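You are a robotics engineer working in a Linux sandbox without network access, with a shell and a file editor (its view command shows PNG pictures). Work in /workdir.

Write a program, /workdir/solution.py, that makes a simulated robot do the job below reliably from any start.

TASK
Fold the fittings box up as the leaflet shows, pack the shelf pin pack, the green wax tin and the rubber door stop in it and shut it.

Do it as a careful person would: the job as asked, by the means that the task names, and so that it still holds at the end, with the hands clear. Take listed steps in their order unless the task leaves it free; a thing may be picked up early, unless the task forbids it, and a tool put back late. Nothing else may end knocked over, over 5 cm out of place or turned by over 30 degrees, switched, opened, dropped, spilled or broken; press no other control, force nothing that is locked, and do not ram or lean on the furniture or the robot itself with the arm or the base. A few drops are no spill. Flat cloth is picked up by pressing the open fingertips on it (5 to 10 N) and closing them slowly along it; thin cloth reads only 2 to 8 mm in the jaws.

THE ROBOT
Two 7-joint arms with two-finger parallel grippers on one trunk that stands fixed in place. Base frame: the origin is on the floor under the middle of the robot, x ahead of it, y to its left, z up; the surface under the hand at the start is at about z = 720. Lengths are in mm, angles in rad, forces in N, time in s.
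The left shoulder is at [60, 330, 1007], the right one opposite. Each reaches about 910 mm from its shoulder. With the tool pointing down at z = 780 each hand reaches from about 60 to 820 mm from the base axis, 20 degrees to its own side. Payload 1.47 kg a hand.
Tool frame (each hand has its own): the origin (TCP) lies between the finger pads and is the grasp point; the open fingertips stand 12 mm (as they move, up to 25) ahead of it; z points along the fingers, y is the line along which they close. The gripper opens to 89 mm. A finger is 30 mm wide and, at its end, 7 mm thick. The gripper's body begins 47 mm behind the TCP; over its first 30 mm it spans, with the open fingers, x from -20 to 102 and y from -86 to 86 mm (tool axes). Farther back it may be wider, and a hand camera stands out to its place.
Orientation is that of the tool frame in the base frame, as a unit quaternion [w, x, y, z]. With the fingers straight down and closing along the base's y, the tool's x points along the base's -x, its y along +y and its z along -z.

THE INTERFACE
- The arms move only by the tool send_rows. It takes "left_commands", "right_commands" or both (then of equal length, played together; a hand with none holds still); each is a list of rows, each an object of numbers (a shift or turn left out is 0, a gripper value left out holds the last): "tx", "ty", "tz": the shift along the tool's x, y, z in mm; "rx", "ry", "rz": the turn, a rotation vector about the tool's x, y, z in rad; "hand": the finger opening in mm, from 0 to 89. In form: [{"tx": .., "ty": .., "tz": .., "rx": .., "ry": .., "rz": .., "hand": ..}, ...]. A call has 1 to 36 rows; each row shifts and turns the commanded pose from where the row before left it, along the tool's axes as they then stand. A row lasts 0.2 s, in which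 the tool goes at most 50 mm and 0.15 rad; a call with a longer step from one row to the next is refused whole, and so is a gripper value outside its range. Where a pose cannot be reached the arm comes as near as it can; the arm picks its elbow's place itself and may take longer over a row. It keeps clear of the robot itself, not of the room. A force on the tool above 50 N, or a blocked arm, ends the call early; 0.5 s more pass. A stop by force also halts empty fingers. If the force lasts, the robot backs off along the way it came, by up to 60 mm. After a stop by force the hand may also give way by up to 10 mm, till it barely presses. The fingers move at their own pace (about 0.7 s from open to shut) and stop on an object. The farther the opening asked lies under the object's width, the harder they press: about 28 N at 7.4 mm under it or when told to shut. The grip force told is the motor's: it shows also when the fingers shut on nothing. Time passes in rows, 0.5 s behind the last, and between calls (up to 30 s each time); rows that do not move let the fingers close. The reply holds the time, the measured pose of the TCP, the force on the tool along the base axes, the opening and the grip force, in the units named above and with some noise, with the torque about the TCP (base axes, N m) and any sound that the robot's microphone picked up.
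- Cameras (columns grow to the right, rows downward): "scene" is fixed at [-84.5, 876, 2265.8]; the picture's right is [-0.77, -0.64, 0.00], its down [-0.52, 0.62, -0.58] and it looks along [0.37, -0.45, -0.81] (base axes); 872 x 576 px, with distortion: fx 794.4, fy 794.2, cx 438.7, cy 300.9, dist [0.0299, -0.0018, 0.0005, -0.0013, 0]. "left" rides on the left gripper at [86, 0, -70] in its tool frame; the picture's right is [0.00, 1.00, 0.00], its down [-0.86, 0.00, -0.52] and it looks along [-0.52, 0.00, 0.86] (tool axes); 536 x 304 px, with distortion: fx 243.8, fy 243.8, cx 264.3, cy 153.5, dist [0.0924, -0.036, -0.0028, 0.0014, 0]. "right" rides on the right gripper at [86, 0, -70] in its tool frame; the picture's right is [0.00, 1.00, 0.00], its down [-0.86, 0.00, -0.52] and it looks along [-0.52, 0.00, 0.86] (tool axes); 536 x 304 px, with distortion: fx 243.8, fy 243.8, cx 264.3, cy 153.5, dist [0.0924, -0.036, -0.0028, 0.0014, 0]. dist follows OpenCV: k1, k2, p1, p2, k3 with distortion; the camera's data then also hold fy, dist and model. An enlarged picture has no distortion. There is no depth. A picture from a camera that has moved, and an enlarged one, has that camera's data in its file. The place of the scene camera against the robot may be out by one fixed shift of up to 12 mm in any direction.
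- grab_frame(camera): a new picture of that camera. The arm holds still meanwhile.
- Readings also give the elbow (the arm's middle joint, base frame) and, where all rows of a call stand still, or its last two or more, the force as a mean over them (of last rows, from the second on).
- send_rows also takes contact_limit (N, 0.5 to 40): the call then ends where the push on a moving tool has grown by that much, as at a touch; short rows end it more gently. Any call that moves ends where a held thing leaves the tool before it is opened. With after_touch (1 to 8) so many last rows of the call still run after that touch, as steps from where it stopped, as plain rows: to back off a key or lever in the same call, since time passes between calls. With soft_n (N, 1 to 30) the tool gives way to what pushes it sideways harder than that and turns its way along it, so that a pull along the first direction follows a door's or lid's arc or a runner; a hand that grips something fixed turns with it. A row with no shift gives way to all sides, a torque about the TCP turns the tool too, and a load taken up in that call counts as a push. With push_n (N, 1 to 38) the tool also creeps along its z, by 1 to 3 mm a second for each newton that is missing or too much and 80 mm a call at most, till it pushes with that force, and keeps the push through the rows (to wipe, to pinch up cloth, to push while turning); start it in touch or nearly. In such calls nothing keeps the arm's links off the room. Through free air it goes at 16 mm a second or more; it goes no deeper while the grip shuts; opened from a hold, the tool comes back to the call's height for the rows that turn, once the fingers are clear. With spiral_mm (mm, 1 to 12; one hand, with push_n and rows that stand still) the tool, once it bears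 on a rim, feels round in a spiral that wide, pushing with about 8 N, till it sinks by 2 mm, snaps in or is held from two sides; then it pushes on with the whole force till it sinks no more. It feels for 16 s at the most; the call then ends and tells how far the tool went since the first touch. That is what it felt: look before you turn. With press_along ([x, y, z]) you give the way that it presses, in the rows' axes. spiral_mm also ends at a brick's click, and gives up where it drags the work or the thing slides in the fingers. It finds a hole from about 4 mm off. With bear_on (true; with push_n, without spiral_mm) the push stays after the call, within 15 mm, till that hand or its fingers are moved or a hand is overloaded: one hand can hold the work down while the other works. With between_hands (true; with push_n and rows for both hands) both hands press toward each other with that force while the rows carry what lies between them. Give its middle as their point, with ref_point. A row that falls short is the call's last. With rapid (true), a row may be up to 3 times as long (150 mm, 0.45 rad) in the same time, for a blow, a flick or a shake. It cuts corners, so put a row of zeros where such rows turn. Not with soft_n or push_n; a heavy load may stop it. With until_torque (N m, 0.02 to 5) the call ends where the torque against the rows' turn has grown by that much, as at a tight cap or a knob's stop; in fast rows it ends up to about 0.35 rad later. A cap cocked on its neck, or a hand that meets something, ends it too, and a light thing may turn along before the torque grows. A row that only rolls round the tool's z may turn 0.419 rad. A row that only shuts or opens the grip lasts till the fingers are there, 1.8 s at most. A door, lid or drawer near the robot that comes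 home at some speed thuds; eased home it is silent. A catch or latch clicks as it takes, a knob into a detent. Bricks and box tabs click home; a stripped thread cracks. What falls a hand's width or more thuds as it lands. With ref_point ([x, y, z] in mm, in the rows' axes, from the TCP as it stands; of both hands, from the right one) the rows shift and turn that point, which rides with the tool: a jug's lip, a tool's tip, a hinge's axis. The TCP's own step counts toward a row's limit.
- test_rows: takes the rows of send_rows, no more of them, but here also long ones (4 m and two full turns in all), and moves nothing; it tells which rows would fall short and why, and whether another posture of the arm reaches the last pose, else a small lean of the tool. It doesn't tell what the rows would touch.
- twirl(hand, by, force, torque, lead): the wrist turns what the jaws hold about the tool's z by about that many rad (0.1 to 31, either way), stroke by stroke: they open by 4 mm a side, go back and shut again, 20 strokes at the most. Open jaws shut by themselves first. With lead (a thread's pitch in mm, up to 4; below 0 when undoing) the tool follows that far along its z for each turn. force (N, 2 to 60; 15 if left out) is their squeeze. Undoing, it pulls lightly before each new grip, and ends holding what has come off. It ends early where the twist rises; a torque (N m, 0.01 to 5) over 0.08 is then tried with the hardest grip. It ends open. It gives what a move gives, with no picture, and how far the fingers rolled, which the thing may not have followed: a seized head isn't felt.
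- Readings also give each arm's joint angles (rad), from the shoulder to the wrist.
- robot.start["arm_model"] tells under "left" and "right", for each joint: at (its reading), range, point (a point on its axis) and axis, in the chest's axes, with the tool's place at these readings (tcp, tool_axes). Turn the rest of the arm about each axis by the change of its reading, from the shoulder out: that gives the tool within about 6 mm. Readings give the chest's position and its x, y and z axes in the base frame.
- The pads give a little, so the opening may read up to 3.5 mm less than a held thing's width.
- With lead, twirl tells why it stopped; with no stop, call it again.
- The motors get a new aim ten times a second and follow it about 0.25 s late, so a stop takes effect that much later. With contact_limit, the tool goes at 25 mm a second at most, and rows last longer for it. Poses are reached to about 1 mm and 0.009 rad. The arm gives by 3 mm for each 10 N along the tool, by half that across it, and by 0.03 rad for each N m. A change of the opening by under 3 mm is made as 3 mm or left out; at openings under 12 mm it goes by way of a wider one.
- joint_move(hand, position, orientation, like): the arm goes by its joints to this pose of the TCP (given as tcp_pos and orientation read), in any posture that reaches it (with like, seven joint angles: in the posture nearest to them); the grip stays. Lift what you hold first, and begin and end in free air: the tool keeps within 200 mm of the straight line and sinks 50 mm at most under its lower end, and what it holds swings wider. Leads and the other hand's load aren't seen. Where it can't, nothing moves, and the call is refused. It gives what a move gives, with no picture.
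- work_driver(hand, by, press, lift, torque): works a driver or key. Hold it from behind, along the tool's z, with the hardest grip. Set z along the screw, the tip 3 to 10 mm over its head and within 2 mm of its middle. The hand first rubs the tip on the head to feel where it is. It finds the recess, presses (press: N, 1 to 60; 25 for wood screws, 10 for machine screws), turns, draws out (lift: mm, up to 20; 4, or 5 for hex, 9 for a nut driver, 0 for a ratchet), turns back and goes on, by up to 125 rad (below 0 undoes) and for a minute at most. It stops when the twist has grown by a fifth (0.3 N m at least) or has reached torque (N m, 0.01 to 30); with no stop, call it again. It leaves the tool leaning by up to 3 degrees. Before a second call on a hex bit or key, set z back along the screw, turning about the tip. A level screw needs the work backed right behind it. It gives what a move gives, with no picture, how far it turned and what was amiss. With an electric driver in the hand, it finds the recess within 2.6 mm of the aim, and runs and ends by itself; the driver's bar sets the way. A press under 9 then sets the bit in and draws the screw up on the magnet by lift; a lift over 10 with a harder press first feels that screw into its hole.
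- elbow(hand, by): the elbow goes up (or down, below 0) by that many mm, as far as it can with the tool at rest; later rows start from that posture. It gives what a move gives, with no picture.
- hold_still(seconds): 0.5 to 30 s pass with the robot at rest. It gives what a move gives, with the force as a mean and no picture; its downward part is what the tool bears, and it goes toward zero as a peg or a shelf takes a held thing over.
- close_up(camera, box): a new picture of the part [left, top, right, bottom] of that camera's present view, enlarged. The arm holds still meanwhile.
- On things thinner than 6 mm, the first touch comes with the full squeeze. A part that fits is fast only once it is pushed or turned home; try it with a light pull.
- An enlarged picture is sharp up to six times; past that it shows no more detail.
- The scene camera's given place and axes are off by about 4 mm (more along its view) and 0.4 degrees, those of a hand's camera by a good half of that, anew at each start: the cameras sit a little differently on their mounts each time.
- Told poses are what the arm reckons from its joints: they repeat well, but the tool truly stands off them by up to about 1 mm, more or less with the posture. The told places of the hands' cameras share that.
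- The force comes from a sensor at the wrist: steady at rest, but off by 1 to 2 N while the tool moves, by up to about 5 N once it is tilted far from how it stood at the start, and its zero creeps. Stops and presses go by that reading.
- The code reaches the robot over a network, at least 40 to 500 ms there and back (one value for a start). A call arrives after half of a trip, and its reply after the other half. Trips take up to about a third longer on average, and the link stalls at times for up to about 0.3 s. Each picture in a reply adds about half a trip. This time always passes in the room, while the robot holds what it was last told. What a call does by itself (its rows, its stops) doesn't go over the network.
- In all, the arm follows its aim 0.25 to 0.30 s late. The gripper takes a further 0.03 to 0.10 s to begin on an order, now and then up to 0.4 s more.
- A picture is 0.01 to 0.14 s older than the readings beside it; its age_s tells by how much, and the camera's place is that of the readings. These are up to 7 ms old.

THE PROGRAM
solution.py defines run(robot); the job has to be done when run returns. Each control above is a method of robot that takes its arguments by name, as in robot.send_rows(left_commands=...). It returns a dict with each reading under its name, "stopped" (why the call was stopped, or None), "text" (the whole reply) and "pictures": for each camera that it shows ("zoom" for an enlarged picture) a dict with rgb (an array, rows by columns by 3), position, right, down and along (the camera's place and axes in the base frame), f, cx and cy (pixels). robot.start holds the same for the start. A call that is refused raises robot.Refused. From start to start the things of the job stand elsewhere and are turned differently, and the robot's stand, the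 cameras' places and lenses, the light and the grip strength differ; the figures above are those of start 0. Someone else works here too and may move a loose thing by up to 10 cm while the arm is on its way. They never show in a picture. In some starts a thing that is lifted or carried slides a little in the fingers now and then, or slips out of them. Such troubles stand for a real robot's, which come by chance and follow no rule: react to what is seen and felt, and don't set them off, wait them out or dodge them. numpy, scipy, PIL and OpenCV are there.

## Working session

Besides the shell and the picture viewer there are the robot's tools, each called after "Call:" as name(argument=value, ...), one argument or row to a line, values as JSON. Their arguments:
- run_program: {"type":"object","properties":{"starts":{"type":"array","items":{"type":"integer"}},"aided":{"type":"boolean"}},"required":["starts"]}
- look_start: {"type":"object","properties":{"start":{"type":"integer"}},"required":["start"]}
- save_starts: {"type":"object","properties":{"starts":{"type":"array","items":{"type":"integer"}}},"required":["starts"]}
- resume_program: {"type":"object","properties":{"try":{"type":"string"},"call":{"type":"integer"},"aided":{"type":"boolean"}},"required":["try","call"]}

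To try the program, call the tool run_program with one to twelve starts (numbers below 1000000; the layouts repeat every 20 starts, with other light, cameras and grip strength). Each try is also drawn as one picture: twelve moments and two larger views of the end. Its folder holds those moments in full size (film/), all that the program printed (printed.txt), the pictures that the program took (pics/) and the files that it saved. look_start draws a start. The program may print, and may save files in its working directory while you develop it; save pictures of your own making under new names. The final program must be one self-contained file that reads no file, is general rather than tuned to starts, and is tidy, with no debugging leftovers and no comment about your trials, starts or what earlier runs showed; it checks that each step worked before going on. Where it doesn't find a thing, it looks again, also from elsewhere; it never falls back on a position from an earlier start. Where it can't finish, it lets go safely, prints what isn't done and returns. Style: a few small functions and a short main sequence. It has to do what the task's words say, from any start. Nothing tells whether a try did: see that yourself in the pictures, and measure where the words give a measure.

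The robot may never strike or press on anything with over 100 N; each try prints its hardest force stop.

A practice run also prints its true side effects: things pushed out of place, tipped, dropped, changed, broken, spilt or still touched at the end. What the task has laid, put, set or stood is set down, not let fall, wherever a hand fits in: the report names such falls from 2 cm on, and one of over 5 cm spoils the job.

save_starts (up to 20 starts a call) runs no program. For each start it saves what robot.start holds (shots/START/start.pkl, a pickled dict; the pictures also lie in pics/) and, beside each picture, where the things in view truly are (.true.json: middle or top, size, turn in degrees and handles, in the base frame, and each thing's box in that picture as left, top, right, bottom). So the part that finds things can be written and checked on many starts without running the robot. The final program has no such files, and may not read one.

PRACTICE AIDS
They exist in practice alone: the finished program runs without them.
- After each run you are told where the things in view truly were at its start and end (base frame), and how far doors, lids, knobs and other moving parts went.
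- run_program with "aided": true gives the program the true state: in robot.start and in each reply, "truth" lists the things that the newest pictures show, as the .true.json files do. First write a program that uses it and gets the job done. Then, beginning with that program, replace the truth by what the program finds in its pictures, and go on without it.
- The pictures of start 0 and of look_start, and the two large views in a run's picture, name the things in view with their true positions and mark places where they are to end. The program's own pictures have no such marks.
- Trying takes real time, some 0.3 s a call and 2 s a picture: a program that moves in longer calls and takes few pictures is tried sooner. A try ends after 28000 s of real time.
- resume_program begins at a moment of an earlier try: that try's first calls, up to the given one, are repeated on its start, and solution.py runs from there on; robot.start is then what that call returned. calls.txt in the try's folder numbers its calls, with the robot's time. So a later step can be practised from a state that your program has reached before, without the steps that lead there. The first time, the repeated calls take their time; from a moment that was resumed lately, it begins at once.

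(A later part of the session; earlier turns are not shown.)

```bash
cd /workdir && cat dev/arm.py dev/moves.py
```

```text
import re
import numpy as np
import cv2
from contextlib import suppress
from dataclasses import dataclass, replace
from functools import partial
from scipy.spatial.transform import Rotation

TABLE = 720.0
X, Y, Z = np.eye(3)
HANDS = ('left', 'right')
JOINT_STIFFNESS = np.array([1500., 1500., 1000., 1000., 1000., 800., 800.])   # N m / rad
TOOL_GIVE = np.diag([0.15, 0.15, 0.3])                                        # mm / N
ELBOW_OUT = [-0.7, 0.85, 0.9, 1.8, -0.7, 0.9]
SHOULDER = {'left': (60, 330, 1007), 'right': (60, -330, 1007)}
PAD_WIDTH, PAD_THICK, PAD_FACE = 31.0, 7.0, 5.5
CARD = 3.0


class Trouble(Exception):
    """A step did not come off."""


def vec(*a):
    return np.array(a, float)


def unit(v):
    return np.asarray(v, float) / np.linalg.norm(v)


def turn(axis, degrees):
    return Rotation.from_rotvec(unit(axis) * np.radians(degrees)).as_matrix()


def sincos(degrees):
    return np.sin(np.radians(degrees)), np.cos(np.radians(degrees))


def wrap(degrees, middle=0.0):
    return (degrees - middle + 180.0) % 360.0 - 180.0 + middle


def wrist_range(hand, heading):
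    """The same heading, in the range through which this wrist can roll."""
    return wrap(heading, 32.0 if hand == 'right' else -32.0)


def finger_reach(gap):
    """How far the fingertips stand ahead of the TCP at this opening."""
    return np.sqrt(55.0 ** 2 - (gap / 2 - 9) ** 2) - 30.0


def tool_axes(heading, lean):
    """Fingers down, camera side toward heading, top leaning by lean (degrees toward x and y)."""
    upright = turn(Z, heading) @ np.diag([1., -1., -1.])
    return Rotation.from_rotvec(np.radians([-lean[1], lean[0], 0])).as_matrix() @ upright


@dataclass
class Pose:
    tip: np.ndarray      # the point midway between the fingertips
    heading: float
    lean: np.ndarray
    gap: float

    @property
    def axes(self):
        return tool_axes(self.heading, self.lean)

    @property
    def tcp(self):
        return self.tip - self.axes[:, 2] * finger_reach(self.gap)

    def shifted(self, by):
        return replace(self, tip=self.tip + by)

    def raised(self, z):
        return self.shifted(Z * (z - self.tip[2]))

    def toward(self, other, t):
        return Pose(*(a + (b - a) * t for a, b in zip(vars(self).values(), vars(other).values())))


class Arms:
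    """Both arms, moved along ways of poses."""

    def __init__(self, robot):
        self.robot, self.last = robot, robot.start
        self.carrying, self.clicks = False, 0
        self.model = robot.start['arm_model']
        self.aim, self.zero = {}, {hand: np.zeros(3) for hand in HANDS}
        for hand in HANDS:
            self.resync(hand)

    def call(self, control, **arguments):
        try:
            reply = getattr(self.robot, control)(**arguments)
        except self.robot.Refused as refusal:
            raise Trouble(f'{control} was refused: {refusal}')
        self.clicks += ''.join(re.findall('heard:.*', reply['text'])).count('click')
        if 'left_tcp_pos' in reply:
            self.last = reply
        return reply

    def measured(self, hand):
        w, x, y, z = self.last[hand + '_orientation']
        axes = Rotation.from_quat([x, y, z, w]).as_matrix()
        up, gap = -axes[:, 2], self.last[hand + '_opening']
        lean = up[:2] / max(np.hypot(*up[:2]), 1e-9) * np.degrees(np.arccos(min(up[2], 1.0)))
        ahead = tool_axes(0, lean).T @ axes[:, 0]
        heading = wrist_range(hand, np.degrees(np.arctan2(-ahead[1], ahead[0])))
        return Pose(self.last[hand + '_tcp_pos'] + axes[:, 2] * finger_reach(gap), heading, lean, gap)

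    def force(self, hand):
        return self.last[hand + '_wrist_force'] - self.zero[hand]

    def tare(self, hand, pose):
        """Come to rest at a pose in free air and take the force and the pose read there as true."""
        self.go({hand: [pose] * 3}, pace=10)
        self.zero[hand] = np.array(self.last[hand + '_wrist_force'])
        self.resync(hand)

    def resync(self, hand):
        now = self.measured(hand)
        gap = self.aim[hand].gap if hand in self.aim else now.gap
        self.aim[hand] = replace(now, gap=gap).shifted(now.axes[:, 2] * (finger_reach(gap) - finger_reach(now.gap)))

    def kinematics(self, hand, joints):
        """The TCP, the tool's axes and the 6 x 7 Jacobian at these joint angles."""
        model = self.model[hand]
        moved, shift, points, axes = np.eye(3), np.zeros(3), [], []
        for angle, at, point, axis in zip(joints, model['at'], model['point'], model['axis']):
            points.append(moved @ point + shift)
            axes.append(moved @ axis)
            step = turn(axes[-1], np.degrees(angle - at))
            moved, shift = step @ moved, step @ (shift - points[-1]) + points[-1]
        tcp = moved @ model['tcp'] + shift
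        jacobian = np.c_[np.cross(axes, tcp - np.array(points)), axes].T
        return tcp + self.last['chest position'], moved @ np.transpose(model['tool_axes']), jacobian

    def posture(self, hand, pose):
        """Joint angles for a pose, with the elbow out to the side, away from where the shoulder locks."""
        roll = np.radians(30 + (pose.heading if hand == 'left' else -pose.heading))
        joints, scale = vec(*ELBOW_OUT, roll), vec(300, 300, 300, 1, 1, 1)
        for _ in range(40):
            tcp, axes, jacobian = self.kinematics(hand, joints)
            miss = np.r_[pose.tcp - tcp, Rotation.from_matrix(pose.axes @ axes.T).as_rotvec()] / scale
            joints += np.linalg.pinv(jacobian / scale[:, None], 1e-3) @ miss * min(1, 0.2 / (np.linalg.norm(miss) + 1e-9))
        return joints

    def give(self, hand):
        """The tool's shift for each newton that acts on it (3 x 3), in the present posture."""
        levers = self.kinematics(hand, self.last[hand + '_joint angles'])[2][:3]
        tool = self.aim[hand].axes
        return levers / JOINT_STIFFNESS @ levers.T / 1000 + tool @ TOOL_GIVE @ tool.T

    def pushing(self, hand, pose, force):
        """The pose to ask for so that the tool stands at pose while it pushes with force."""
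        return pose.shifted(self.give(hand) @ force)

    def steps(self, hand, way, pace, spin):
        here, out = self.aim[hand], []
        for there in way:
            angle = Rotation.from_matrix(here.axes.T @ there.axes).magnitude()
            angle = max(angle, np.radians(abs(there.heading - here.heading)))
            n = int(max(np.linalg.norm(there.tcp - here.tcp) / pace, angle / spin, 0)) + 1
            out += [here.toward(there, (i + 1) / n) for i in range(n)]
            here = there
        return out

    def row(self, here, there):
        shift = here.axes.T @ (there.tcp - here.tcp)
        spin = Rotation.from_matrix(here.axes.T @ there.axes).as_rotvec()
        return dict(zip(('tx', 'ty', 'tz', 'rx', 'ry', 'rz', 'hand'),
                        map(float, (*shift, *spin, np.clip(there.gap, 0, 89)))))

    def move(self, ways, pace=35.0, spin=0.125, **options):
        """Take each named hand through its poses. Returns why it was stopped, or None."""
        plans = {hand: self.steps(hand, way, pace, spin) for hand, way in ways.items()}
        while any(plans.values()):
            count = min(36, max(map(len, plans.values())))
            parts = {hand: (plan + [plan[-1] if plan else self.aim[hand]] * count)[:count] for hand, plan in plans.items()}
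            rows = {hand + '_commands': [self.row(*pair) for pair in zip([self.aim[hand]] + part, part)]
                    for hand, part in parts.items()}
            stopped = self.call('send_rows', **rows, **options)['stopped']
            if stopped and 'left the tool' in stopped and not self.carrying:
                count = int(re.search(r'row (\d+)', stopped).group(1))
                self.recover({hand: part[count - 1] for hand, part in parts.items()})
            elif stopped:
                for hand in HANDS:
                    self.resync(hand)
                return stopped
            else:
                for hand, part in parts.items():
                    self.aim[hand] = part[-1]
                    self.check_reached(hand)
            plans = {hand: plan[count:] for hand, plan in plans.items()}
        return None

    def go(self, ways, **options):
        stopped = self.move(ways, **options)
        if stopped:
            raise Trouble(stopped)

    def settle(self, hand, pose):
        """Go to a pose in free air by the joints, with the elbow out to the side, if there is such a way."""
        x, y, z, w = Rotation.from_matrix(pose.axes).as_quat()
        with suppress(Trouble):
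            self.call('joint_move', hand=hand, position=pose.tcp.tolist(), orientation=[w, x, y, z],
                      like=self.posture(hand, pose).tolist())
            self.resync(hand)

    def recover(self, poses):
        """Card that slides off a finger stops the call and slackens both hands: take up the aims again."""
        self.aim.update(poses)
        aims = dict(self.aim)
        for hand in HANDS:
            self.resync(hand)
        for hand in sorted(HANDS, key=lambda hand: hand in poses):
            self.move({hand: [aims[hand]]}, pace=6)

    def check_reached(self, hand):
        """Falling short does no harm high above the work, but it does near it."""
        is_at, aim = self.measured(hand), self.aim[hand]
        miss = is_at.tcp - aim.tcp - self.give(hand) @ self.force(hand)
        if np.linalg.norm(miss) > 12 or Rotation.from_matrix(is_at.axes.T @ aim.axes).magnitude() > 0.1:
            self.resync(hand)
            if aim.tip[2] < TABLE + 105:
                raise Trouble(f'the {hand} hand cannot reach {aim.tip.round()}')



class Box:
    """Where the box lies. Its axes: x across the sides, y from the front wall to the lid, z up."""

    def __init__(self, x, y, yaw, z=TABLE):
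        self.origin, self.yaw, self.axes = vec(x, y, z), yaw, turn(Z, yaw)

    def shifted(self, by):
        x, y, z = self.origin + by
        return Box(x, y, self.yaw, z)

    def world(self, points):
        return self.origin + np.asarray(points) @ self.axes.T

    def local(self, points):
        return (points - self.origin) @ self.axes

    def toward(self, other, t):
        return Box(*(self.origin + (other.origin - self.origin) * t)[:2], self.yaw + wrap(other.yaw - self.yaw) * t)

    def near(self, other, mm, degrees):
        return np.linalg.norm(self.origin - other.origin) < mm and abs(wrap(self.yaw - other.yaw)) < degrees

    def stance(self, hand, point, heading=180, lean=0, gap=0.0, cant=0):
        """A pose given in the box's axes; the hand's top leans along y by lean and along x by cant."""
        return Pose(self.world(point), wrist_range(hand, heading + self.yaw), self.axes[:2, :2] @ (cant, lean), gap)


def travel(arms, hand, pose, height=115.0):
    """Up, across, and gently down to a pose."""
    here, above = arms.aim[hand], pose.raised(max(TABLE + height, pose.tip[2]))
    if here.tip[2] < TABLE + height - 3:
        arms.go({hand: [here.raised(TABLE + height)]})
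    arms.settle(hand, above)
    arms.go({hand: [above]}, pace=25)
    if pose.tip[2] < above.tip[2]:
        arms.go({hand: [pose]}, pace=5, contact_limit=12)


def press(arms, hand, force, floor):
    """Bring the push of a hand that bears on something to this force, going no lower than floor."""
    for _ in range(4):
        lacking = arms.force(hand) - force * Z
        if arms.measured(hand).tip[2] < floor:
            raise Trouble(f'the {hand} hand found nothing to press on')
        if np.linalg.norm(lacking) > 2.5:
            arms.go({hand: [arms.pushing(hand, arms.aim[hand], lacking)] * 3}, pace=4)


def hold(arms, hand, pose, force):
    """Set the lowest edge of the shut fingertips on the spot pose.tip and press down there."""
    pose = pose.shifted(Z * (abs(pose.axes[2, :2]) @ (PAD_WIDTH / 2 - 2, PAD_THICK - 1)))
    travel(arms, hand, pose.shifted(Z * 20))
    arms.tare(hand, pose.shifted(Z * 7))
    arms.go({hand: [pose, *[arms.pushing(hand, pose, -min(force, 15) * Z)] * 3]}, pace=4)
    press(arms, hand, force, pose.tip[2] - 6)


def release(arms, hand, height=115.0):
    at = replace(arms.measured(hand), gap=arms.aim[hand].gap)
    arms.go({hand: [at.shifted(Z * 1), at.shifted(Z * 4), at.raised(max(TABLE + height, at.tip[2] + 8))]}, pace=15)


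def finger_shape(gap, side):
    """Corners of one finger in tool axes, from the point between the fingertips."""
    pad = [(x * 14, side * (gap / 2 + y), z) for x in (-1, 1) for y in (0, 6) for z in (0, -30)]
    return np.array(pad + [(x * 8, side * (gap / 2 + 13), -12) for x in (-1, 1)])


def twice(poses):
    return [pose for pose in poses for _ in range(2)]


def drag(arms, box, goal):
    """Slide the flat blank under a fingertip of each hand; it turns more readily while it also slides to and fro."""
    spots = {'left': -146, 'right': 190}

    def finger(hand, box, z):
        tip = box.world((0, spots[hand], z))
        return Pose(tip, 0.0, unit((SHOULDER[hand] - tip)[:2]) * 30, 0.0)

    for hand in HANDS:
        hold(arms, hand, finger(hand, box, CARD), 15)
    sunk = {hand: arms.aim[hand].tip - finger(hand, box, 0).tip for hand in HANDS}
    places = [box.toward(goal, t).shifted(-Y * 30 * np.sin(3 * np.pi * t) ** 2) for t in np.linspace(0, 1, 60)]
    arms.go({hand: [finger(hand, place, 0).shifted(sunk[hand]) for place in places] for hand in HANDS}, pace=15)
    for hand in HANDS:
        release(arms, hand)


class FlatPanel:
    """A panel that lies on the table. One shut hand raises it by its cut edge, while the other holds the blank down."""

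    def __init__(self, arms, hand, box, hinge, out, width, push=16):
        self.arms, self.hand, self.holder = arms, hand, HANDS[1 - HANDS.index(hand)]
        self.width, self.push, self.slack, self.out = width, push, 0.0, box.axes @ vec(*out, 0)
        self.seen = self.base = box.stance(hand, (*hinge, 0), 90 if out[0] else 180).shifted(self.out * PAD_FACE)
        self.held = arms.aim[self.holder]

    def at(self, s, z, along=0.0, up=0.0):
        """The finger's face s from the crease and z over the table, pushing outward and upward with these forces."""
        return self.arms.pushing(self.hand, self.base.shifted(self.out * s + Z * z), self.out * along + Z * up)

    def turning(self, angle, hold=0):
        """The finger with the panel at this angle: on its edge, hold above the fingertip, and later on its face."""
        (s, c), on_edge = sincos(angle), np.clip((85 - angle) / 40, 0, 1)
        push, lift = self.push * on_edge, 200 / self.width * min(1, angle / 15)
        radius, drop = (self.width, np.interp(angle, [42, 67], [hold, 9])) if angle < 90 else (self.width - 9, 0)
        radius -= self.slack * on_edge
        return self.at(self.slack + radius * c + 1.5 * s, 1.5 + radius * s - 1.5 * c - drop, -push * c - lift * s, -push * s + lift * c)

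    def go(self, way, pace, braced=False):
        held = self.arms.pushing(self.holder, self.held, self.out * self.push / 2 * braced)
        self.arms.go({self.hand: way, self.holder: [held]}, pace=pace)

    def catch(self):
        """Feel for the table and then for the edge, and bear against it. Returns how far off they lay, or None."""
        arms, hand, width = self.arms, self.hand, self.width
        self.base = replace(self.base, lean=-4 * self.out[:2])
        travel(arms, hand, self.at(width + 7, 20))
        arms.tare(hand, self.at(width + 7, 4))
        self.go([self.at(width + 7, -1)] * 2, 0.7)
        self.base = start = self.base.raised(arms.measured(hand).tip[2])
        self.go([self.at(width + 7, 0, -1.5, -3.5), self.at(width, 0, -4, -3.5)], 1.2)
        for _ in range(4):
            self.go([self.at(width, 0, -self.push, -2.5)] * 3, 2, braced=True)
            lacking = self.push - self.out @ arms.force(hand)
            if lacking < 1.5:
                break
            self.base = self.base.shifted(-self.out * (self.out @ arms.give(hand) @ self.out) * lacking)
        if lacking > 5:
            self.base = start
            return None
        felt = arms.measured(hand).tip - self.out * width
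        self.slack = self.out @ (felt - self.base.tip)
        return self.out * (self.out @ (felt - self.seen.tip)) + Z * (start.tip[2] - 0.4 - self.seen.tip[2])

    def lift(self):
        self.go([self.turning(angle) for angle in (5, 10, 15, 20, 28, 35, 42, 42)], 3, braced=True)

    def tilt(self):
        """Bend a panel that has been caught so far that it stays off the table."""
        self.lift()
        self.base = replace(self.base, lean=vec(0, 0))
        self.go([self.turning(angle) for angle in (55, 67, 75, 75)], 4)
        self.go([self.at(self.width * 0.7 + self.slack, self.width * 0.6), self.at(self.width + 12, 15)], 8)

    def bend_over(self, upto, squash=0):
        """Lift the edge, take a deeper hold, and bend the panel well past upright, since it springs halfway back."""
        if self.catch() is not None:
            self.lift()
        self.base, edge = replace(self.base, lean=vec(0, 0)), self.width + self.slack
        self.go([self.at(edge + 4, self.width / 2), self.at(edge + 4, 1.5), self.at(edge - 4, 1.5)], 4)
        self.go([self.turning(angle, 6) for angle in (16, 20, 28, 35, 45, 45)], 3, braced=True)
        self.go([self.turning(angle, 6) for angle in (*range(55, upto - 3, 12), upto, upto)], 4)
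        if squash:
            for _ in range(3):
                lacking = squash - self.arms.force(self.hand)[2]
                if lacking > 2.5:
                    self.go([self.arms.pushing(self.hand, self.arms.aim[self.hand], -Z * lacking)] * 3, 3)
            self.arms.call('hold_still', seconds=4)
        away = [self.at(25 + self.slack, self.width - 5), self.at(28 + self.slack, self.width + 20)]
        self.go([self.turning(angle) for angle in range(upto, 84, -10)] + away, 6)


def set_upright(arms, box, hinge, angle):
    """Pinch a panel that was bent over and leave it at angle."""
    outward, (s, c) = np.sign(hinge[0]), sincos(angle)

    def across(r, gap):
        return box.stance('right', (hinge[0] + outward * r * c, hinge[1], 1.5 + r * s), 90, gap=gap, cant=outward * (90 - angle))

    if np.linalg.norm(arms.aim['right'].tip - across(65, 50).tip) > 60:
        travel(arms, 'right', across(65, 50), 80)
    arms.go({'right': [across(65, 50)] * 3 + [across(14, 50)] + [across(14, 0)] * 6}, pace=15)
    arms.go({'right': [across(14, 30)] * 3 + [across(65, 30)]}, pace=15)


def fold_ear(arms, box, sx, sy):
    """Swing an ear in with one finger, then pinch it against its side so that the crease keeps it there.

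    The finger leans out and rises as it goes, which lifts the ear's tip clear of the slot under it."""
    root, inward, along = vec(sx * 101.5, sy * 73.5, 0), vec(-sx, 0, 0), vec(0, sy, 0)
    tool = box.axes.T @ box.stance('right', root, 90).axes
    side = np.sign(tool[:, 1] @ inward)

    def at(offset, gap, cant):
        return box.stance('right', root + turn(Y, sx * cant) @ offset, 90, gap=gap, cant=sx * cant)

    def swinging(angle, up=0, off=0):
        gap = np.interp(angle, [15, 60], [0, 50])
        radius = np.interp(angle, [-15, 15, 45, 90], [36, 45, 39, 29])
        z = np.interp(angle, [45, 105], [17, 24]) + up
        s, c = sincos(angle)
        ear, normal = along * c + inward * s, -along * s + inward * c
        corners = (finger_shape(gap, side) if angle > 0 else np.r_[finger_shape(0, 1), finger_shape(0, -1)]) @ tool.T
        middle = tool[:, 1] * side * (gap / 2 + 3) * (angle > 0)
        return at(ear * radius - normal * (1.5 + off + ((corners - middle) @ normal).max()) - middle + Z * z, gap, 7)

    def pinching(gap):
        return at(-along * 28 + inward * (gap / 2 - 2) + Z * 22, gap, 3)

    travel(arms, 'right', swinging(-50, up=45, off=8), 80)
    arms.go({'right': [swinging(-50, off=8)] * 2}, pace=5, contact_limit=12)
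    arms.go({'right': [swinging(angle) for angle in (-45, -30, -15, 0, 15, 30, 45, 60, 60, 60, 75, 90, 105, 120, 135)]
             + [pinching(gap) for gap in (36, 24, 12, 12, 12)]}, pace=8)
    arms.go({'right': [pinching(24), pinching(36)] + [swinging(angle) for angle in (135, 120, 105, 90, 80)] + [swinging(80, up=55)]}, pace=10)


def outer_tip(arms, box, y, z, lean, gap=0, push=0, down=0):
    """The left hand at the front wall, with the pad edge of its outer fingertip at (y, z)."""
    s, c = sincos(lean)
    pose = box.stance('left', (-25, y + gap / 2 * c, z + gap / 2 * s), 180, -lean, gap)
    return arms.pushing('left', pose, box.axes @ vec(0, push, -down))


def raise_front(arms, box):
    """Lift the front wall from under the inner wall, then bear on its narrow top and edge inward until that tips over."""
    edge = partial(outer_tip, arms, box)

    def rising(angle):
        s, c = sincos(angle)
        return edge(-81.5 - 60 * c, 60 * s - 3, 33, 0, 4)

    arms.go({'left': [edge(-183, 6, 33)]}, pace=15)
    arms.go({'left': [edge(-155, 6, 33)] + [rising(angle) for angle in range(12, 91, 13)]}, pace=5)
    arms.go({'left': twice([edge(-75, 60, 20, 0, 3), edge(-75, 59, 0, 0, 3)])}, pace=3, spin=0.06)
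    arms.go({'left': twice(edge(-75, z, 0, 0, 1, down) for z, down in ((53, 12), (50, 20), (48, 28)))}, pace=3)
    for y in np.arange(-75, -64, 1.5):
        arms.go({'left': [edge(y, 48, 0, 0, 1, 30)] * 4}, pace=3)
        if box.local(arms.measured('left').tip)[2] < 51:
            return
    raise Trouble("the wall's top did not tip over")


def crease_inner_wall(arms, box):
    """Slide lightly from the wall's top onto the inner wall and bend that down, so that it stays bent."""
    edge = partial(outer_tip, arms, box)
    way = (-73, 56, 5), (-60, 56, 8), (-45, 56, 8), (-50, 55, 8), (-50, 46, 12), (-50, 36, 12), (-50, 26, 10)
    arms.go({'left': twice(edge(y, z, 0, 0, 0, down) for y, z, down in way)}, pace=3)
    arms.go({'left': [edge(-52, 42, 0), edge(-72, 56, 0), edge(-90, 80, 0), edge(-125, 80, 25, 85)]}, pace=8)


def roll_front(arms, box):
    """Back the front wall with one finger and roll the inner wall over the ears with the other, until both are pinched."""
    edge = partial(outer_tip, arms, box)

    def backing(angle, radius):
        s, c = sincos(angle)
        return edge(-76.5 - radius * c - 1.5 * s, 1.5 + radius * s - 1.5 * c, 45, 85, 6)

    def rolling(bend):
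        (sh, ch), (s, c) = sincos(bend / 2), sincos(bend)
        y, z = 1.5 + 6.8 * sh + 32 * s - 1.5 * c, 46.5 + 6.8 * ch + 32 * c + 1.5 * s
        low = np.interp(bend, [90, 120, 150, 180], [20, 19, 16, 14.5])
        return edge(-78, low, np.degrees(np.arctan2(z - low, y)), np.hypot(z - low, y), 7, np.interp(bend, [70, 90, 180], [0, 4, 0]))

    def closing(y, z, lean, up=0):
        """The pad edge of the inner fingertip at (y, z), the outer pad on the front wall."""
        s, c = sincos(lean)
        gap = max(0, (y + 78) * c + (z - (48 if lean < 0 else z)) * s)
        return edge(y - gap * c, z - gap * s, lean, gap, 2, -up)

    arms.go({'left': [edge(-130, 40, 45, 85), edge(-115, 27, 45, 85)]}, pace=8)
    arms.go({'left': twice(backing(*step) for step in ((55, 35), (75, 30), (90, 20)))}, pace=4, spin=0.06)
    arms.go({'left': twice(rolling(bend) for bend in (70, 90, 105, 120, 135))}, pace=4, spin=0.06)
    ends = [closing(-51, 20, 5), closing(-55, 18, -6), closing(-60, 18, -8, 3), closing(-65, 18, -8, 6), closing(-70, 18, -8, 6)]
    arms.go({'left': twice(twice(ends)) + [replace(ends[-1], gap=0)] * 5 + [edge(-73, 21, 0)] * 2}, pace=4, spin=0.06)


def pinch_front(arms, box):
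    """The tabs drag on the floor: where the two walls have not met, pinch them again lower down."""
    edge = partial(outer_tip, arms, box)
    for _ in range(4):
        gap = arms.measured('left').gap
        if 4 * CARD < gap < 8 * CARD:
            lower = [edge(-79, z, 0, gap + 8) for z in (21, 21, 7, 7)]
            arms.go({'left': lower + [edge(-78, 7, 0, gap)] + [edge(-73, 8, 0)] * 6}, pace=4)
    if not 2.6 * CARD < arms.measured('left').gap < 6 * CARD:
        raise Trouble('the inner wall did not roll over')


def press_tabs_home(arms, box):
    """The right hand presses on the wall's top as the left lets go of it, until both tabs have clicked into their slots."""
    opened = replace(arms.aim['left'], gap=30)
    release(arms, 'right')
    hold(arms, 'right', box.stance('right', (72, -73, 51), 90, cant=20), 15)
    for _ in range(3):
        press(arms, 'right', 34, TABLE + 42)
        arms.go({'left': [opened] * 4})
        press(arms, 'right', 36, TABLE + 42)
        if arms.clicks >= 2:
            break
        press(arms, 'right', 20, TABLE + 42)
        arms.go({'left': [replace(opened, gap=0)] * 5})
    arms.go({'left': [opened] * 3 + [opened.raised(TABLE + 110)]}, pace=10)
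    release(arms, 'right')


def slide_tray(arms, box, goal):
    """Take the tray by its front wall and slide it."""
    def grip(box, gap, z=22):
        return box.stance('left', (0, -73, z), gap=gap)

    travel(arms, 'left', grip(box, 28))
    arms.go({'left': [grip(box, 0)] * 5 + [grip(goal, 0)] * 2 + [grip(goal, 28)] * 4 + [grip(goal, 28, 115)]}, pace=12)


def crease_back_wall(arms, box):
    """Take the lid by its near wing, which keeps it straight, and swing it up about the back wall's crease."""
    def by_wing(angle, gap, back=0, pull=0):
        swing = turn(X, angle)
        pose = box.stance('right', vec(97, 76.5, 1.5) + swing @ vec(0, 100, 16.5), 270, 55 - angle, gap)
        return arms.pushing('right', pose.shifted(-pose.axes[:, 2] * back), box.axes @ swing @ Y * pull)

    travel(arms, 'right', by_wing(0, 40, 100), 130)
    arms.tare('right', by_wing(0, 40))
    arms.go({'right': [by_wing(0, 0)] * 5})
    arms.go({'right': [by_wing(angle, 0, 0, 3) for angle in (5, 10, 20, 30, 45, 60, 75, 85, 90, 90)]}, pace=8, spin=0.08)
    arms.go({'right': [by_wing(angle, 0) for angle in (75, 60, 50)] + [by_wing(50, 40)] * 4
             + [by_wing(50, 40, 70), by_wing(50, 40, 70).shifted(Z * 100)]}, pace=12)


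def astride(box, lid, back=0):
    """The right hand across the back edge: one finger behind the back wall, one on the lid at this turn from upright."""
    s, c = sincos(lid)
    front, rear = vec(76.5 - 76 * s + 1.5 * c, 46.2 + 76 * c + 1.5 * s), vec(78.5 + back, 37)
    span = rear - front
    return box.stance('right', (0, *(front + rear) / 2), 180, np.degrees(np.arctan2(-span[1], span[0])), np.hypot(*span))


def swing_lid(arms, box):
    """Push the lid up and over while the left hand holds the tray, until the right hand is astride the back edge."""
    def behind(wall, lid, r, gap):
        """The front finger on the lid's outer face, r from the lid's crease."""
        (sw, cw), (s, c) = sincos(wall), sincos(wall + lid)
        along, out = vec(0, c, s), vec(0, s, -c)
        tool = box.axes.T @ box.stance('right', (0, 0, 0), 180, 45).axes
        side = -np.sign(tool[1, 1])
        corners = finger_shape(gap, side) @ tool.T
        crease = vec(0, 76.5 + 44.7 * cw, 1.5 + 44.7 * sw)
        point = crease + along * (r - tool[:, 1] @ along * side * gap / 2) + out * (1.5 - (corners @ out).min())
        return box.stance('right', point, 180, 45, gap)

    travel(arms, 'right', behind(22, 0, 150, 0).shifted(Z * 110), 200)
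    arms.go({'right': [behind(22, 0, 150, 0)]}, pace=25)
    arms.tare('right', behind(22, 0, 120, 0))
    arms.go({'right': [behind(wall, 0, 120, 0) for wall in (35, 50, 70, 90)]}, pace=10)
    arms.go({'right': [behind(90, 15, 100, 40)] + [behind(90, 30, 76, 85)] * 2}, pace=6)
    release(arms, 'left', 60)
    arms.go({'left': [box.stance('left', (0, -130, 80), 180, -45)] * 2}, pace=10)
    arms.go({'right': [behind(90, 38, 76, 85), behind(90, 46, 76, 85)] + [astride(box, lid) for lid in (55, 60, 68, 68)]}, pace=4)


def tuck_flap(arms, box, start):
    """The left hand bends the flap in and guides it past the front wall, while the right one brings the lid down from start."""
    def tucking(lid, flap, r, off=0, push=0):
        """The fingertip on the flap, r from its crease but clear of the front wall; flap is its turn from upright."""
        (s, c), (sf, cf) = sincos(lid), sincos(flap)
        point = vec(80 - 143.8 * s, 46.2 + 143.8 * c) + min(r, 143.8 * c - 7) * vec(-sf, cf) + vec(cf, sf) * (1.5 + off + 3.9 * abs(cf + sf))
        return arms.pushing('left', box.stance('left', (0, *point), 180, -45), box.axes @ Y * push)

    bending, lowering = ((122, 28, 8), (137, 27, 0, 2), (152, 25, 0, 3), (167, 23, 0, 4), (185, 21, 0, 5)), range(start, 85, 2)
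    arms.go({'left': [tucking(start, 122, 28, 30)] * 2}, pace=10)
    arms.go({'left': [tucking(start, *step) for step in bending]}, pace=3)
    arms.go({'right': twice(astride(box, lid) for lid in lowering), 'left': twice(tucking(lid, 185, 21, 0, 5) for lid in lowering)}, pace=10)
    arms.go({'left': [tucking(84, 180, 8, 35).shifted(Z * 4)]}, pace=5)
    arms.go({'right': [astride(box, 88)] * 3}, pace=2)
    arms.go({'right': [astride(box, 88, 6)] * 3 + [astride(box, 88, 6).shifted(Z * 80)]}, pace=8)


def press_lid(arms, box):
    """Push the lid's front down until it lies level with the walls."""
    level = box.stance('right', (0, -40, 45))
    travel(arms, 'right', level.shifted(Z * 65))
    arms.move({'right': [level] * 4}, pace=4, contact_limit=8)
    release(arms, 'right')
```

```bash
cd /workdir && cat dev/see.py
```

```text
def mirrored(outline):
    return [(-x, y) for x, y in outline[1::-1] + outline[:1:-1]]


def strip(half, start, end, half_at_end=None):
    way, far = np.sign(end - start), half_at_end or half
    return [(-way * half, start), (way * half, start), (way * far, end), (-way * far, end)]


# The flat blank: each panel's parent and its outline, anticlockwise, beginning with the crease between the two.
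PANELS = {'base': (None, strip(101.5, -76.5, 76.5)),
          'front wall': ('base', strip(101.5, -76.5, -121.5)),
          'wall top': ('front wall', strip(101.5, -121.5, -128.3)),
          'inner wall': ('wall top', strip(96, -128.3, -171.5)),
          'back wall': ('base', strip(101.5, 76.5, 121.2)),
          'lid': ('back wall', strip(98, 121.2, 265)),
          'flap': ('lid', strip(94, 265, 301, 80))}
for SIDE, SHAPE in (('near', list), ('far', mirrored)):
    PANELS.update({
        f'{SIDE} side': ('base', SHAPE([(101.5, 73.5), (101.5, -73.5), (147, -73.5), (147, 73.5)])),
        f'{SIDE} front ear': (f'{SIDE} side', SHAPE([(145, -73.5), (104, -73.5), (104, -131), (135, -131), (145, -110)])),
        f'{SIDE} back ear': (f'{SIDE} side', SHAPE([(103, 73.5), (145, 73.5), (145, 105), (135, 124.5), (103, 124.5)])),
        f'{SIDE} wing': ('lid', SHAPE([(97, 257), (97, 128), (109, 133), (119, 143), (135, 167), (135, 243)]))})


def panel_corners(folds):
    """The corners of every panel in the box's axes, with the creases bent by these angles."""
    frames, corners = {None: (np.eye(3), np.zeros(3))}, []
    for name, (parent, outline) in PANELS.items():
        flat = np.c_[outline, np.full(len(outline), CARD / 2)]
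        bend, (axes, shift) = turn(flat[1] - flat[0], folds.get(name, 0)), frames[parent]
        frames[name] = axes, shift = axes @ bend, shift + axes @ (flat[0] - bend @ flat[0])
        corners.append(np.r_[flat - Z * CARD / 2, flat + Z * CARD / 2] @ axes.T + shift)
    return corners


def draw(shape, bodies):
    """A mask of convex bodies, given by their corners in pixels."""
    mask = np.zeros(shape[:2], np.uint8)
    for corners in bodies:
        cv2.fillConvexPoly(mask, cv2.convexHull(np.int32(np.round(corners * 16))), 1, shift=4)
    return mask


def disc(radius):
    return cv2.getStructuringElement(cv2.MORPH_ELLIPSE, (2 * int(radius) + 1,) * 2)


def ramp(value, no, yes):
    return np.clip((value - no) / (yes - no), 0, 1)


CELL = 2.0
GRID = np.stack(np.meshgrid(np.arange(300, 900, CELL), np.arange(-650, 520, CELL)), -1)    # a plan of the table


def cells(points):
    return (np.asarray(points)[..., :2] - GRID[0, 0]) / CELL


class View:
    """A hand camera's picture, and for each sort of thing a layer that tells where it shows (0 to 1)."""

    def __init__(self, picture):
        self.position, self.axes = vec(*picture['position']), np.array([picture[k] for k in ('right', 'down', 'along')])
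        lens = np.array([[picture['f'], 0, picture['cx']], [0, picture['fy'], picture['cy']], [0, 0, 1]])
        self.lens = np.diag([2, 2, 1]) @ lens
        size = 2 * picture['rgb'].shape[1], 2 * picture['rgb'].shape[0]
        maps = cv2.initUndistortRectifyMap(lens, vec(*picture['dist']), None, self.lens, size, cv2.CV_32F)
        rgb = cv2.GaussianBlur(cv2.remap(np.float32(picture['rgb']), *maps, cv2.INTER_LINEAR), (0, 0), 1.2) + 2
        warm, lit = np.log(rgb[..., 0] / rgb[..., 2]), rgb.min(2) > 60
        table = np.median(rgb[lit & (warm < np.percentile(warm[lit], 20) + 0.1)], 0)
        red, green, blue = np.moveaxis(np.log(rgb / table), 2, 0)
        warm, yellow, bright = red - blue, green - 0.6 * red - 0.4 * blue, (red + green + blue) / 3
        _, blobs = cv2.connectedComponents(np.uint8((rgb / table).max(2) < 0.45))
        fingers = np.isin(blobs, blobs[-1][blobs[-1] > 0]) | (rgb.max(2) < 2.5)
        self.seen = np.float32(1 - cv2.dilate(np.uint8(fingers), disc(4)))
        glare = ramp(bright, 0.2, 0.3) * ramp(warm, 0.5, 0.4)
        self.layers = {
            'card': np.maximum(ramp(warm, 0.1, 0.45), glare / 2),
            'table': ramp(abs(warm), 0.25, 0.15) * ramp(abs(yellow), 0.12, 0.08) * ramp(abs(bright + 0.1), 0.45, 0.35),
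            'yellow': np.maximum(ramp(yellow, 0.03, 0.09) * ramp(warm, 0.1, 0.25) * ramp(bright, -0.9, -0.5), glare / 2),
            'green': ramp(yellow, 0.08, 0.18) * ramp(warm, 0.3, 0.15),
            'black': ramp(bright, -0.35, -0.65) * ramp(abs(warm - 0.15), 0.5, 0.3) * ramp(yellow, 0.2, 0.1)}

    def pixels(self, points):
        rays = (points - self.position) @ self.axes.T @ self.lens.T
        return rays[..., :2] / np.maximum(rays[..., 2:], 1)

    def evidence(self, layer):
        """1 where the layer shows, -1 where it does not, 0 where the view is blocked."""
        return np.float32((2 * self.layers[layer] - 1) * self.seen)

    def plan(self, layer, height=0.0):
        """The evidence laid out on the grid, for things at that height."""
        pixels = self.pixels(np.dstack([GRID, np.full(GRID.shape[:2], TABLE + height)]))
        return cv2.remap(self.evidence(layer), np.float32(np.clip(pixels, -9, 9999)), None, cv2.INTER_LINEAR)


def match(plan, bodies, yaws, blur=2.0):
    """How well (up to 1) a shape stands out from its surroundings on a plan, and where, as a Box."""
    reach = int(max(np.linalg.norm(body[:, :2], axis=1).max() for body in bodies) / CELL) + 12
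    found = []
    for yaw in yaws:
        inside = draw((2 * reach + 1,) * 2, [(body @ turn(Z, yaw).T)[:, :2] / CELL + reach for body in bodies])
        around = cv2.dilate(inside, disc(10)) - cv2.dilate(inside, disc(2))
        scores = cv2.filter2D(plan, -1, np.float32(inside / inside.sum() - around / around.sum()) / 2, borderType=cv2.BORDER_CONSTANT)
        _, score, _, (column, row) = cv2.minMaxLoc(cv2.GaussianBlur(scores, (0, 0), blur))
        found.append((score, *GRID[row, column], yaw))
    score, *place = max(found)
    return score, Box(*place)


def fit_box(view, box, folds, loose=()):
    """Fit the box's silhouette to a view. Returns the box, and its creases with the loose ones as measured."""
    evidence = view.evidence('card')

    def overlap(state):
        box = Box(state['x'], state['y'], state['yaw'], state['z'])
        mask = draw(evidence.shape, [view.pixels(box.world(corners)) for corners in panel_corners(state)])
        unlikely = 5 * (state['z'] - TABLE) ** 2 + sum(abs(state[name] - folds[name]) for name in loose)
        return cv2.mean(evidence, mask)[0] * cv2.countNonZero(mask) - unlikely

    def climb(state, scales, steps):
        best = overlap(state)
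        for step in steps:
            before = None
            while best != before:
                before = best
                for name, scale in scales.items():
                    for tried in ({**state, name: state[name] + way * scale * step} for way in (1, -1)):
                        if (score := overlap(tried)) > best:
                            best, state = score, tried
        return state

    place = {'x': 1, 'y': 1, 'yaw': 0.3, 'z': 2}
    state = climb({**folds, 'x': box.origin[0], 'y': box.origin[1], 'yaw': box.yaw, 'z': TABLE}, place, (6, 2))
    for _ in range(2):
        for name in loose:
            state = max([state] + [{**state, name: angle} for angle in range(-80 * name.endswith(' ear'), 131, 10)], key=overlap)
        state = climb(state, {**place, **dict.fromkeys(loose, 2)}, (2, 1, 0.4))
    return Box(state['x'], state['y'], state['yaw']), {name: state[name] for name in folds}
```

```bash
cd /workdir && cat dev/job.py
```

```text
@dataclass
class Item:
    name: str
    colour: str
    length: float
    width: float
    height: float
    spot: tuple     # its place in the box

    def outline(self):
        if self.length > self.width:
            return vec(*[(x * self.length / 2, y * self.width / 2, 0) for x in (-1, 1) for y in (-1, 1)])
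        return vec(*[(*sincos(angle), 0) for angle in range(0, 360, 20)]) * self.width / 2


ITEMS = [Item('shelf pin pack', 'yellow', 75, 45, 26, (-42, 0)),
         Item('green wax tin', 'green', 49, 49, 24, (42, -26)),
         Item('rubber door stop', 'black', 41, 41, 30, (42, 32))]
LOOKOUTS = [(560, 100), (640, 140), (610, 10), (610, 250), (510, 170), (560, -80)]
GRIP_LEAN, GRIP_HEIGHT, SET_HEADING = 20.0, 12.0, -90.0
SIDES = {'near': 1, 'far': -1}
TRAY_PLACE = Box(542, -172, 180)    # where both hands reach all round the tray


def look(arms, hand, camera, heading=0.0, lean=20.0):
    """A picture from a hand's camera at this place (x, y, height), with the fingers open and out of the way."""
    pose = Pose(vec(0, 0, TABLE), wrist_range(hand, heading), -lean * vec(*sincos(heading)[::-1]), 89.0)
    travel(arms, hand, pose.shifted(vec(*camera) + Z * TABLE - pose.tcp - pose.axes @ (86, 0, -70)))
    return View(arms.call('grab_frame', camera=hand)['pictures'][hand])


def stand_by(arms, hand):
    pose = Pose(vec(450, 200 if hand == 'left' else -420, TABLE + 200), 0.0, vec(0, 0), arms.aim[hand].gap)
    if np.linalg.norm(arms.aim[hand].tip - pose.tip) > 20:
        travel(arms, hand, pose)


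def let_go(arms):
    """Open a hand that pinches something, and lift both."""
    for hand in HANDS:
        here = arms.measured(hand)
        with suppress(Trouble):
            if here.gap > arms.aim[hand].gap + 1.5:
                arms.move({hand: [replace(here, gap=min(89, here.gap + 15))] * 4})
            release(arms, hand, 150)


def around(point, radius):
    return np.linalg.norm(GRID - point[:2], axis=2) < radius


def spot_item(view, item, region):
    """How well the item shows in a region of the table, and its place and turn as a Box."""
    plan = view.plan(item.colour, item.height * 0.7) * np.float32(region)
    return match(plan, [item.outline()], range(0, 180, 3) if item.length > item.width else [0])


def grip_pose(point, heading, gap, height=GRIP_HEIGHT):
    return Pose(vec(*point[:2], TABLE + height), heading, -GRIP_LEAN * vec(*sincos(heading)[::-1]), gap)


def grip_heading(item, place, free):
    """A heading within reach that puts the fingers across the item and clear of its neighbours."""
    away = (place.origin - SHOULDER['left'])[:2]
    outward = np.degrees(np.arctan2(away[1], away[0]))
    if item.length > item.width:
        return wrap(2 * place.yaw, 2 * (outward - 30)) / 2

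    def crowding(heading):
        feet = [[(x, side * (item.width / 2 + y), 0) for x in (-24, 20) for y in (8, 30)] for side in (-1, 1)]
        return 1 - free[draw(free.shape, cells(Box(*place.origin[:2], heading).world(feet))) > 0].mean()

    headings = outward + np.arange(-45 if np.linalg.norm(away) > 660 else -120, 46, 15)
    return min(headings, key=lambda heading: crowding(heading) + abs(heading - SET_HEADING) / 1000)


def pick_up(arms, item, place, free):
    """Close in on an item until two looks agree on where it is, and take it."""
    for _ in range(4):
        heading, before = grip_heading(item, place, free), place
        travel(arms, 'left', grip_pose(place.origin, heading, 89, 110), 110)
        score, place = spot_item(View(arms.call('grab_frame', camera='left')['pictures']['left']), item, around(before.origin, 160))
        if score < 0.42:
            raise Trouble(f'the {item.name} is not where it was')
        if np.linalg.norm(place.origin - before.origin) < 18:
            break
    if item.length > item.width:
        heading = wrap(2 * place.yaw, 2 * heading) / 2
    arms.go({'left': [grip_pose(place.origin, heading, item.width + 22, 60)] * 3}, pace=20)
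    arms.go({'left': [grip_pose(place.origin, heading, item.width + 22)] * 2}, pace=5, contact_limit=8)
    arms.go({'left': [grip_pose(place.origin, heading, item.width - 6)] * 5})
    if abs(arms.measured('left').gap - item.width + 1) > 3.5:
        raise Trouble(f'the fingers missed the {item.name}')


def set_down(arms, item, point, over):
    """Carry the held item to a point, with its bottom this high over the table, and lower it until it touches."""
    held, height = arms.aim['left'], GRIP_HEIGHT + over
    arms.carrying = True
    try:
        arms.go({'left': [held.raised(TABLE + height), grip_pose(point, SET_HEADING, held.gap, height)]}, pace=20)
    finally:
        if arms.measured('left').gap > held.gap + 2:
            arms.move({'left': [arms.aim['left'].raised(TABLE + GRIP_HEIGHT - 6)]}, pace=4, contact_limit=4)
        arms.carrying = False
    opened = replace(arms.aim['left'], gap=item.width + 14)
    arms.go({'left': [opened] * 4 + [opened.raised(TABLE + 110)]}, pace=20)


def table_edge(view):
    """How far ahead of the robot the table begins."""
    _, patches, stats, _ = cv2.connectedComponentsWithStats(cv2.morphologyEx(np.uint8(view.plan('table') > 0.5), cv2.MORPH_OPEN, disc(4)))
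    return np.percentile(GRID[patches == 1 + np.argmax(stats[1:, cv2.CC_STAT_AREA]), 0], 0.5)


def work_area(box, blank_place, lid_place):
    """The part of the table that the blank, the tray and the fingers will sweep."""
    swept = [box.toward(blank_place, t).world(corners) for t in np.linspace(0, 1, 8) for corners in panel_corners({})]
    swept += [place.world([(x, y, 0) for x in (-half, half) for y in (front, 100)]) for place, half, front
              in ((blank_place, 165, -140), (TRAY_PLACE, 165, -140), (TRAY_PLACE, 40, -260), (lid_place, 110, -85))]
    return cv2.dilate(draw(GRID.shape, map(cells, swept)), disc(8 / CELL)) > 0


def free_spot(free, near):
    room = cv2.distanceTransform(cv2.morphologyEx(np.uint8(free), cv2.MORPH_CLOSE, disc(2)), cv2.DIST_L2, 5) * CELL
    room *= (abs(GRID[..., 0] - 565) < 145) & (GRID[..., 1] > 0)
    best = np.unravel_index(np.argmax(np.minimum(room, 70) - 0.02 * np.linalg.norm(GRID - near[:2], axis=2)), room.shape)
    if room[best] < 35:
        raise Trouble('there is no room to put things aside')
    return GRID[best]


class Job:
    """What is known of the box, the items and the free table, and the looks that keep it up to date."""

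    def __init__(self, robot):
        self.arms, self.box, self.camera_error = Arms(robot), Box(550, -170, 180), np.zeros(3)
        self.folds = {name: 0.0 for name in PANELS if name != 'base'}
        self.places = {}
        self.view = self.edge = self.free = self.goal = self.lid_place = None

    def inspect(self, expected=(), turned=45):
        """Find the box anew from above, and measure the creases that are given with their expected angles."""
        stand_by(self.arms, 'left')
        for aside in ((0, 0), (0, 0), (30, -90), (-30, 90)):
            x, y = self.box.world((0, 50, 0))[:2] + aside
            self.view = look(self.arms, 'right', (np.clip(x, 520, 620), y, 430))
            self.view.position -= self.camera_error
            folds, before = {**self.folds, **dict(expected)}, self.box
            score, box = match(self.view.plan('card', CARD), panel_corners(folds), before.yaw + np.arange(-turned, turned + 1, 5))
            if score > 0.45:
                self.box, self.folds = fit_box(self.view, box, folds, list(expected))
                if self.box.near(before, 60, 180):
                    return stand_by(self.arms, 'right')
        raise Trouble('the box is nowhere to be seen')

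    def calibrate(self):
        """The camera's error turns with the hand and the blank does not, so a look at a half turn tells them apart."""
        x, y, _ = self.box.world((0, 50, 0))
        view = look(self.arms, 'right', (min(x, 550), y, 390), heading=180)
        stand_by(self.arms, 'right')
        error = (self.box.origin - fit_box(view, self.box, self.folds)[0].origin) / 2
        if np.linalg.norm(error) > 12:
            raise Trouble('the blank does not show in the same place twice')
        self.camera_error, self.box = error, self.box.shifted(-error)

    def survey(self, items):
        """Look over the table beside the box, from more places while one of these items is missing."""
        stand_by(self.arms, 'right')
        self.free, scores = np.zeros(GRID.shape[:2], bool), {item.name: 0 for item in items}
        for count, lookout in enumerate(LOOKOUTS):
            view = look(self.arms, 'left', (*lookout, 450))
            self.free |= view.plan('table') > 0
            for item in items:
                score, place = spot_item(view, item, around((570, 100), 330) & (GRID[..., 0] > self.edge))
                if score > scores[item.name]:
                    scores[item.name], self.places[item.name] = score, place
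            if count and min(scores.values()) > 0.7:
                return
        if min(scores.values()) < 0.5:
            raise Trouble(f'the {min(scores, key=scores.get)} is nowhere to be seen')

    def attempt(self, what, action):
        """Tells whether the action ran to its end."""
        try:
            action()
        except Trouble as trouble:
            print(f'Trying to {what}: {trouble}')
            let_go(self.arms)
            return False
        return True

    def work(self, what, action, done, tries=4):
        """Do a step, and do it again while a look afterwards shows that it did not come off."""
        for _ in range(tries):
            self.attempt(what, action)
            if done():
                return
        raise Trouble(f'could not {what}')

    def place_box(self, goal, mm, degrees):
        """Slide the box to where the next creases can be reached, unless it is that near already."""
        self.goal, slide = goal, slide_tray if self.folds['front wall'] > 80 else drag
        for _ in range(3):
            if not self.box.near(goal, mm, degrees):
                self.attempt('slide the box into reach', lambda: slide(self.arms, self.box, goal))
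                self.inspect()
        if not self.box.near(goal, 45, 14):
            raise Trouble('could not slide the box into reach')

    def bend(self, what, action, goals):
        """A step whose outcome is the creases' angles; goals gives each as (least, expected, most)."""
        for _ in range(4):
            self.place_box(self.goal, 28, 9)
            completed = self.attempt(what, lambda: action(self.arms, self.box))
            self.inspect({name: goal[1] for name, goal in goals.items()})
            reached = all(least <= self.folds[name] <= most for name, (least, _, most) in goals.items())
            if completed and reached:
                break
        if not reached:
            raise Trouble(f'could not {what}')


def clear_table(job, area):
    def in_the_way():
        return [item for item in ITEMS if area[draw(area.shape, [cells(job.places[item.name].world(item.outline()))]) > 0].any()]

    def put_aside():
        item = in_the_way()[0]
        spot = free_spot(job.free & ~area, job.places[item.name].origin)
        pick_up(job.arms, item, job.places[item.name], job.free)
        set_down(job.arms, item, spot, 40)

    def clear():
        job.survey(ITEMS)
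        return not in_the_way()

    if not clear():
        job.work('make room for folding', put_aside, clear, tries=8)


def place_blank(job):
    """Bring the blank square to the robot, far enough from the table's edge for a finger to get behind its near side."""
    job.inspect(turned=180)
    job.edge = table_edge(job.view)
    x = np.clip(job.edge + 175, 542, 610)
    blank_place, job.lid_place = Box(x, -170, 180), Box(max(x - 10, 542), -20, 180)
    clear_table(job, work_area(job.box, blank_place, job.lid_place))
    job.inspect()
    job.place_box(blank_place, 15, 4)
    job.attempt('check the camera', job.calibrate)


def raise_side(job, side):
    sx, anyhow = SIDES[side], (-180, -45, 180)

    def action(arms, box):
        hold(arms, 'left', box.stance('left', (-25 * sx, -55, CARD), 180, -25), 30)
        if job.folds[f'{side} side'] < 70:
            FlatPanel(arms, 'right', box, (101.5 * sx, 20), (sx, 0), 45.5).bend_over(170, squash=25)
        set_upright(arms, box, (101.5 * sx, 20), 84)
        release(arms, 'left')

    job.bend(f'raise the {side} side', action, {f'{side} side': (75, 84, 92), f'{side} front ear': anyhow, f'{side} back ear': anyhow})


def fold_ears(job, side):
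    sx, inside = SIDES[side], (40, 90, 180)

    def action(arms, box):
        hold(arms, 'left', box.stance('left', (0, -152, CARD), 180, -25), 30)
        for end, sy in (('front', -1), ('back', 1)):
            if job.folds[f'{side} {end} ear'] < 40:
                fold_ear(arms, box, sx, sy)
        set_upright(arms, box, (101.5 * sx, 0), 91)
        release(arms, 'left')

    job.bend(f'fold the {side} ears in', action, {f'{side} side': (86, 90, 100), f'{side} front ear': inside, f'{side} back ear': inside})


def fold_front(job):
    def action(arms, box):
        hold(arms, 'right', box.stance('right', (0, 45, CARD), 180, 25), 30)
        if job.folds['front wall'] < 30:
            panel = FlatPanel(arms, 'left', box, (0, -121.5), (0, -1), 49.5)
            error = panel.catch()
            if error is None:
                raise Trouble("the finger missed the inner wall's edge")
            panel.tilt()
            box = box.shifted(error * (np.linalg.norm(error) < 8))
            raise_front(arms, box)
            crease_inner_wall(arms, box)
        else:
            travel(arms, 'left', outer_tip(arms, box, -125, 80, 25, 85), 140)
        arms.clicks = 0
        roll_front(arms, box)
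        pinch_front(arms, box)
        press_tabs_home(arms, box)

    hidden = (-180, 90, 180)
    job.bend('roll the front wall', action, {'front wall': (80, 90, 105), 'wall top': hidden, 'inner wall': hidden})
    job.folds.update({name: 90 for name in job.folds if re.search('side|ear$|front|top|inner', name)})


def raise_wing(job, side):
    sx = SIDES[side]

    def action(arms, box):
        hold(arms, 'left', box.stance('left', (-30 * sx, 140, CARD), 180, -25), 30)
        if job.folds[f'{side} wing'] < 100:
            FlatPanel(arms, 'right', box, (97 * sx, 205), (sx, 0), 38).bend_over(170, squash=10)
        set_upright(arms, box, (97 * sx, 205), 94)
        release(arms, 'left')

    job.bend(f'raise the {side} wing', action, {f'{side} wing': (84, 93, 120)})


def fold_flap(job):
    def action(arms, box):
        hold(arms, 'left', box.stance('left', (0, 135, CARD), 180, -25), 30)
        FlatPanel(arms, 'right', box, (0, 265), (0, 1), 36, push=18).bend_over(105)
        release(arms, 'left')

    job.bend('fold the flap', action, {'flap': (35, 60, 90)})


def pack(job, item):
    def action():
        job.survey([item])
        floor = draw(GRID.shape, [cells(job.box.world([(x, y, 0) for x in (-95, 95) for y in (-65, 70)]))]) > 0
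        pick_up(job.arms, item, job.places[item.name], job.free | floor)
        set_down(job.arms, item, job.box.world((*item.spot, 0)), 62)

    def done():
        job.inspect()
        score, place = spot_item(job.view, item, around(job.box.origin, 160))
        return score > 0.45 and np.linalg.norm(job.box.local(place.origin)[:2] - item.spot) < 14

    job.work(f'pack the {item.name}', action, done, tries=6)


def shut(job):
    def lid_angle():
        return job.folds['back wall'] + job.folds['lid']

    def action():
        arms, box = job.arms, job.box
        if lid_angle() < 160:
            hold(arms, 'left', box.stance('left', (-40, -70.5, 48), 180, -30), 28)
            if job.folds['back wall'] < 15:
                crease_back_wall(arms, box)
            swing_lid(arms, box)
            tuck_flap(arms, box, 68)
        else:
            travel(arms, 'left', box.stance('left', (0, -130, 80), 180, -45))
            travel(arms, 'right', astride(box, 72, 4))
            tuck_flap(arms, box, 76)
        stand_by(arms, 'left')
        press_lid(arms, box)

    def done():
        job.arms.call('hold_still', seconds=5)
        job.inspect(dict.fromkeys(('back wall', 'lid', 'flap'), 90))
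        if lid_angle() > 150:
            view = look(job.arms, 'right', (*job.box.world((0, 260, 0))[:2], 220), job.box.yaw + 90, -15)
            job.folds = fit_box(view, job.box, job.folds, ('back wall', 'lid'))[1]
            stand_by(job.arms, 'right')
        return lid_angle() > 175

    job.work('shut the lid', action, done)


def run(robot):
    job = Job(robot)
    try:
        place_blank(job)
        for side in SIDES:
            raise_side(job, side)
        fold_ears(job, 'near')
        job.place_box(TRAY_PLACE, 20, 5)
        fold_ears(job, 'far')
        fold_front(job)
        job.place_box(job.lid_place, 12, 4)
        for side in SIDES:
            raise_wing(job, side)
        fold_flap(job)
        for item in ITEMS:
            pack(job, item)
        shut(job)
        print('The box is folded, packed and shut.')
    except Trouble as trouble:
        let_go(job.arms)
        print(f'The job is not finished: {trouble}.')
```

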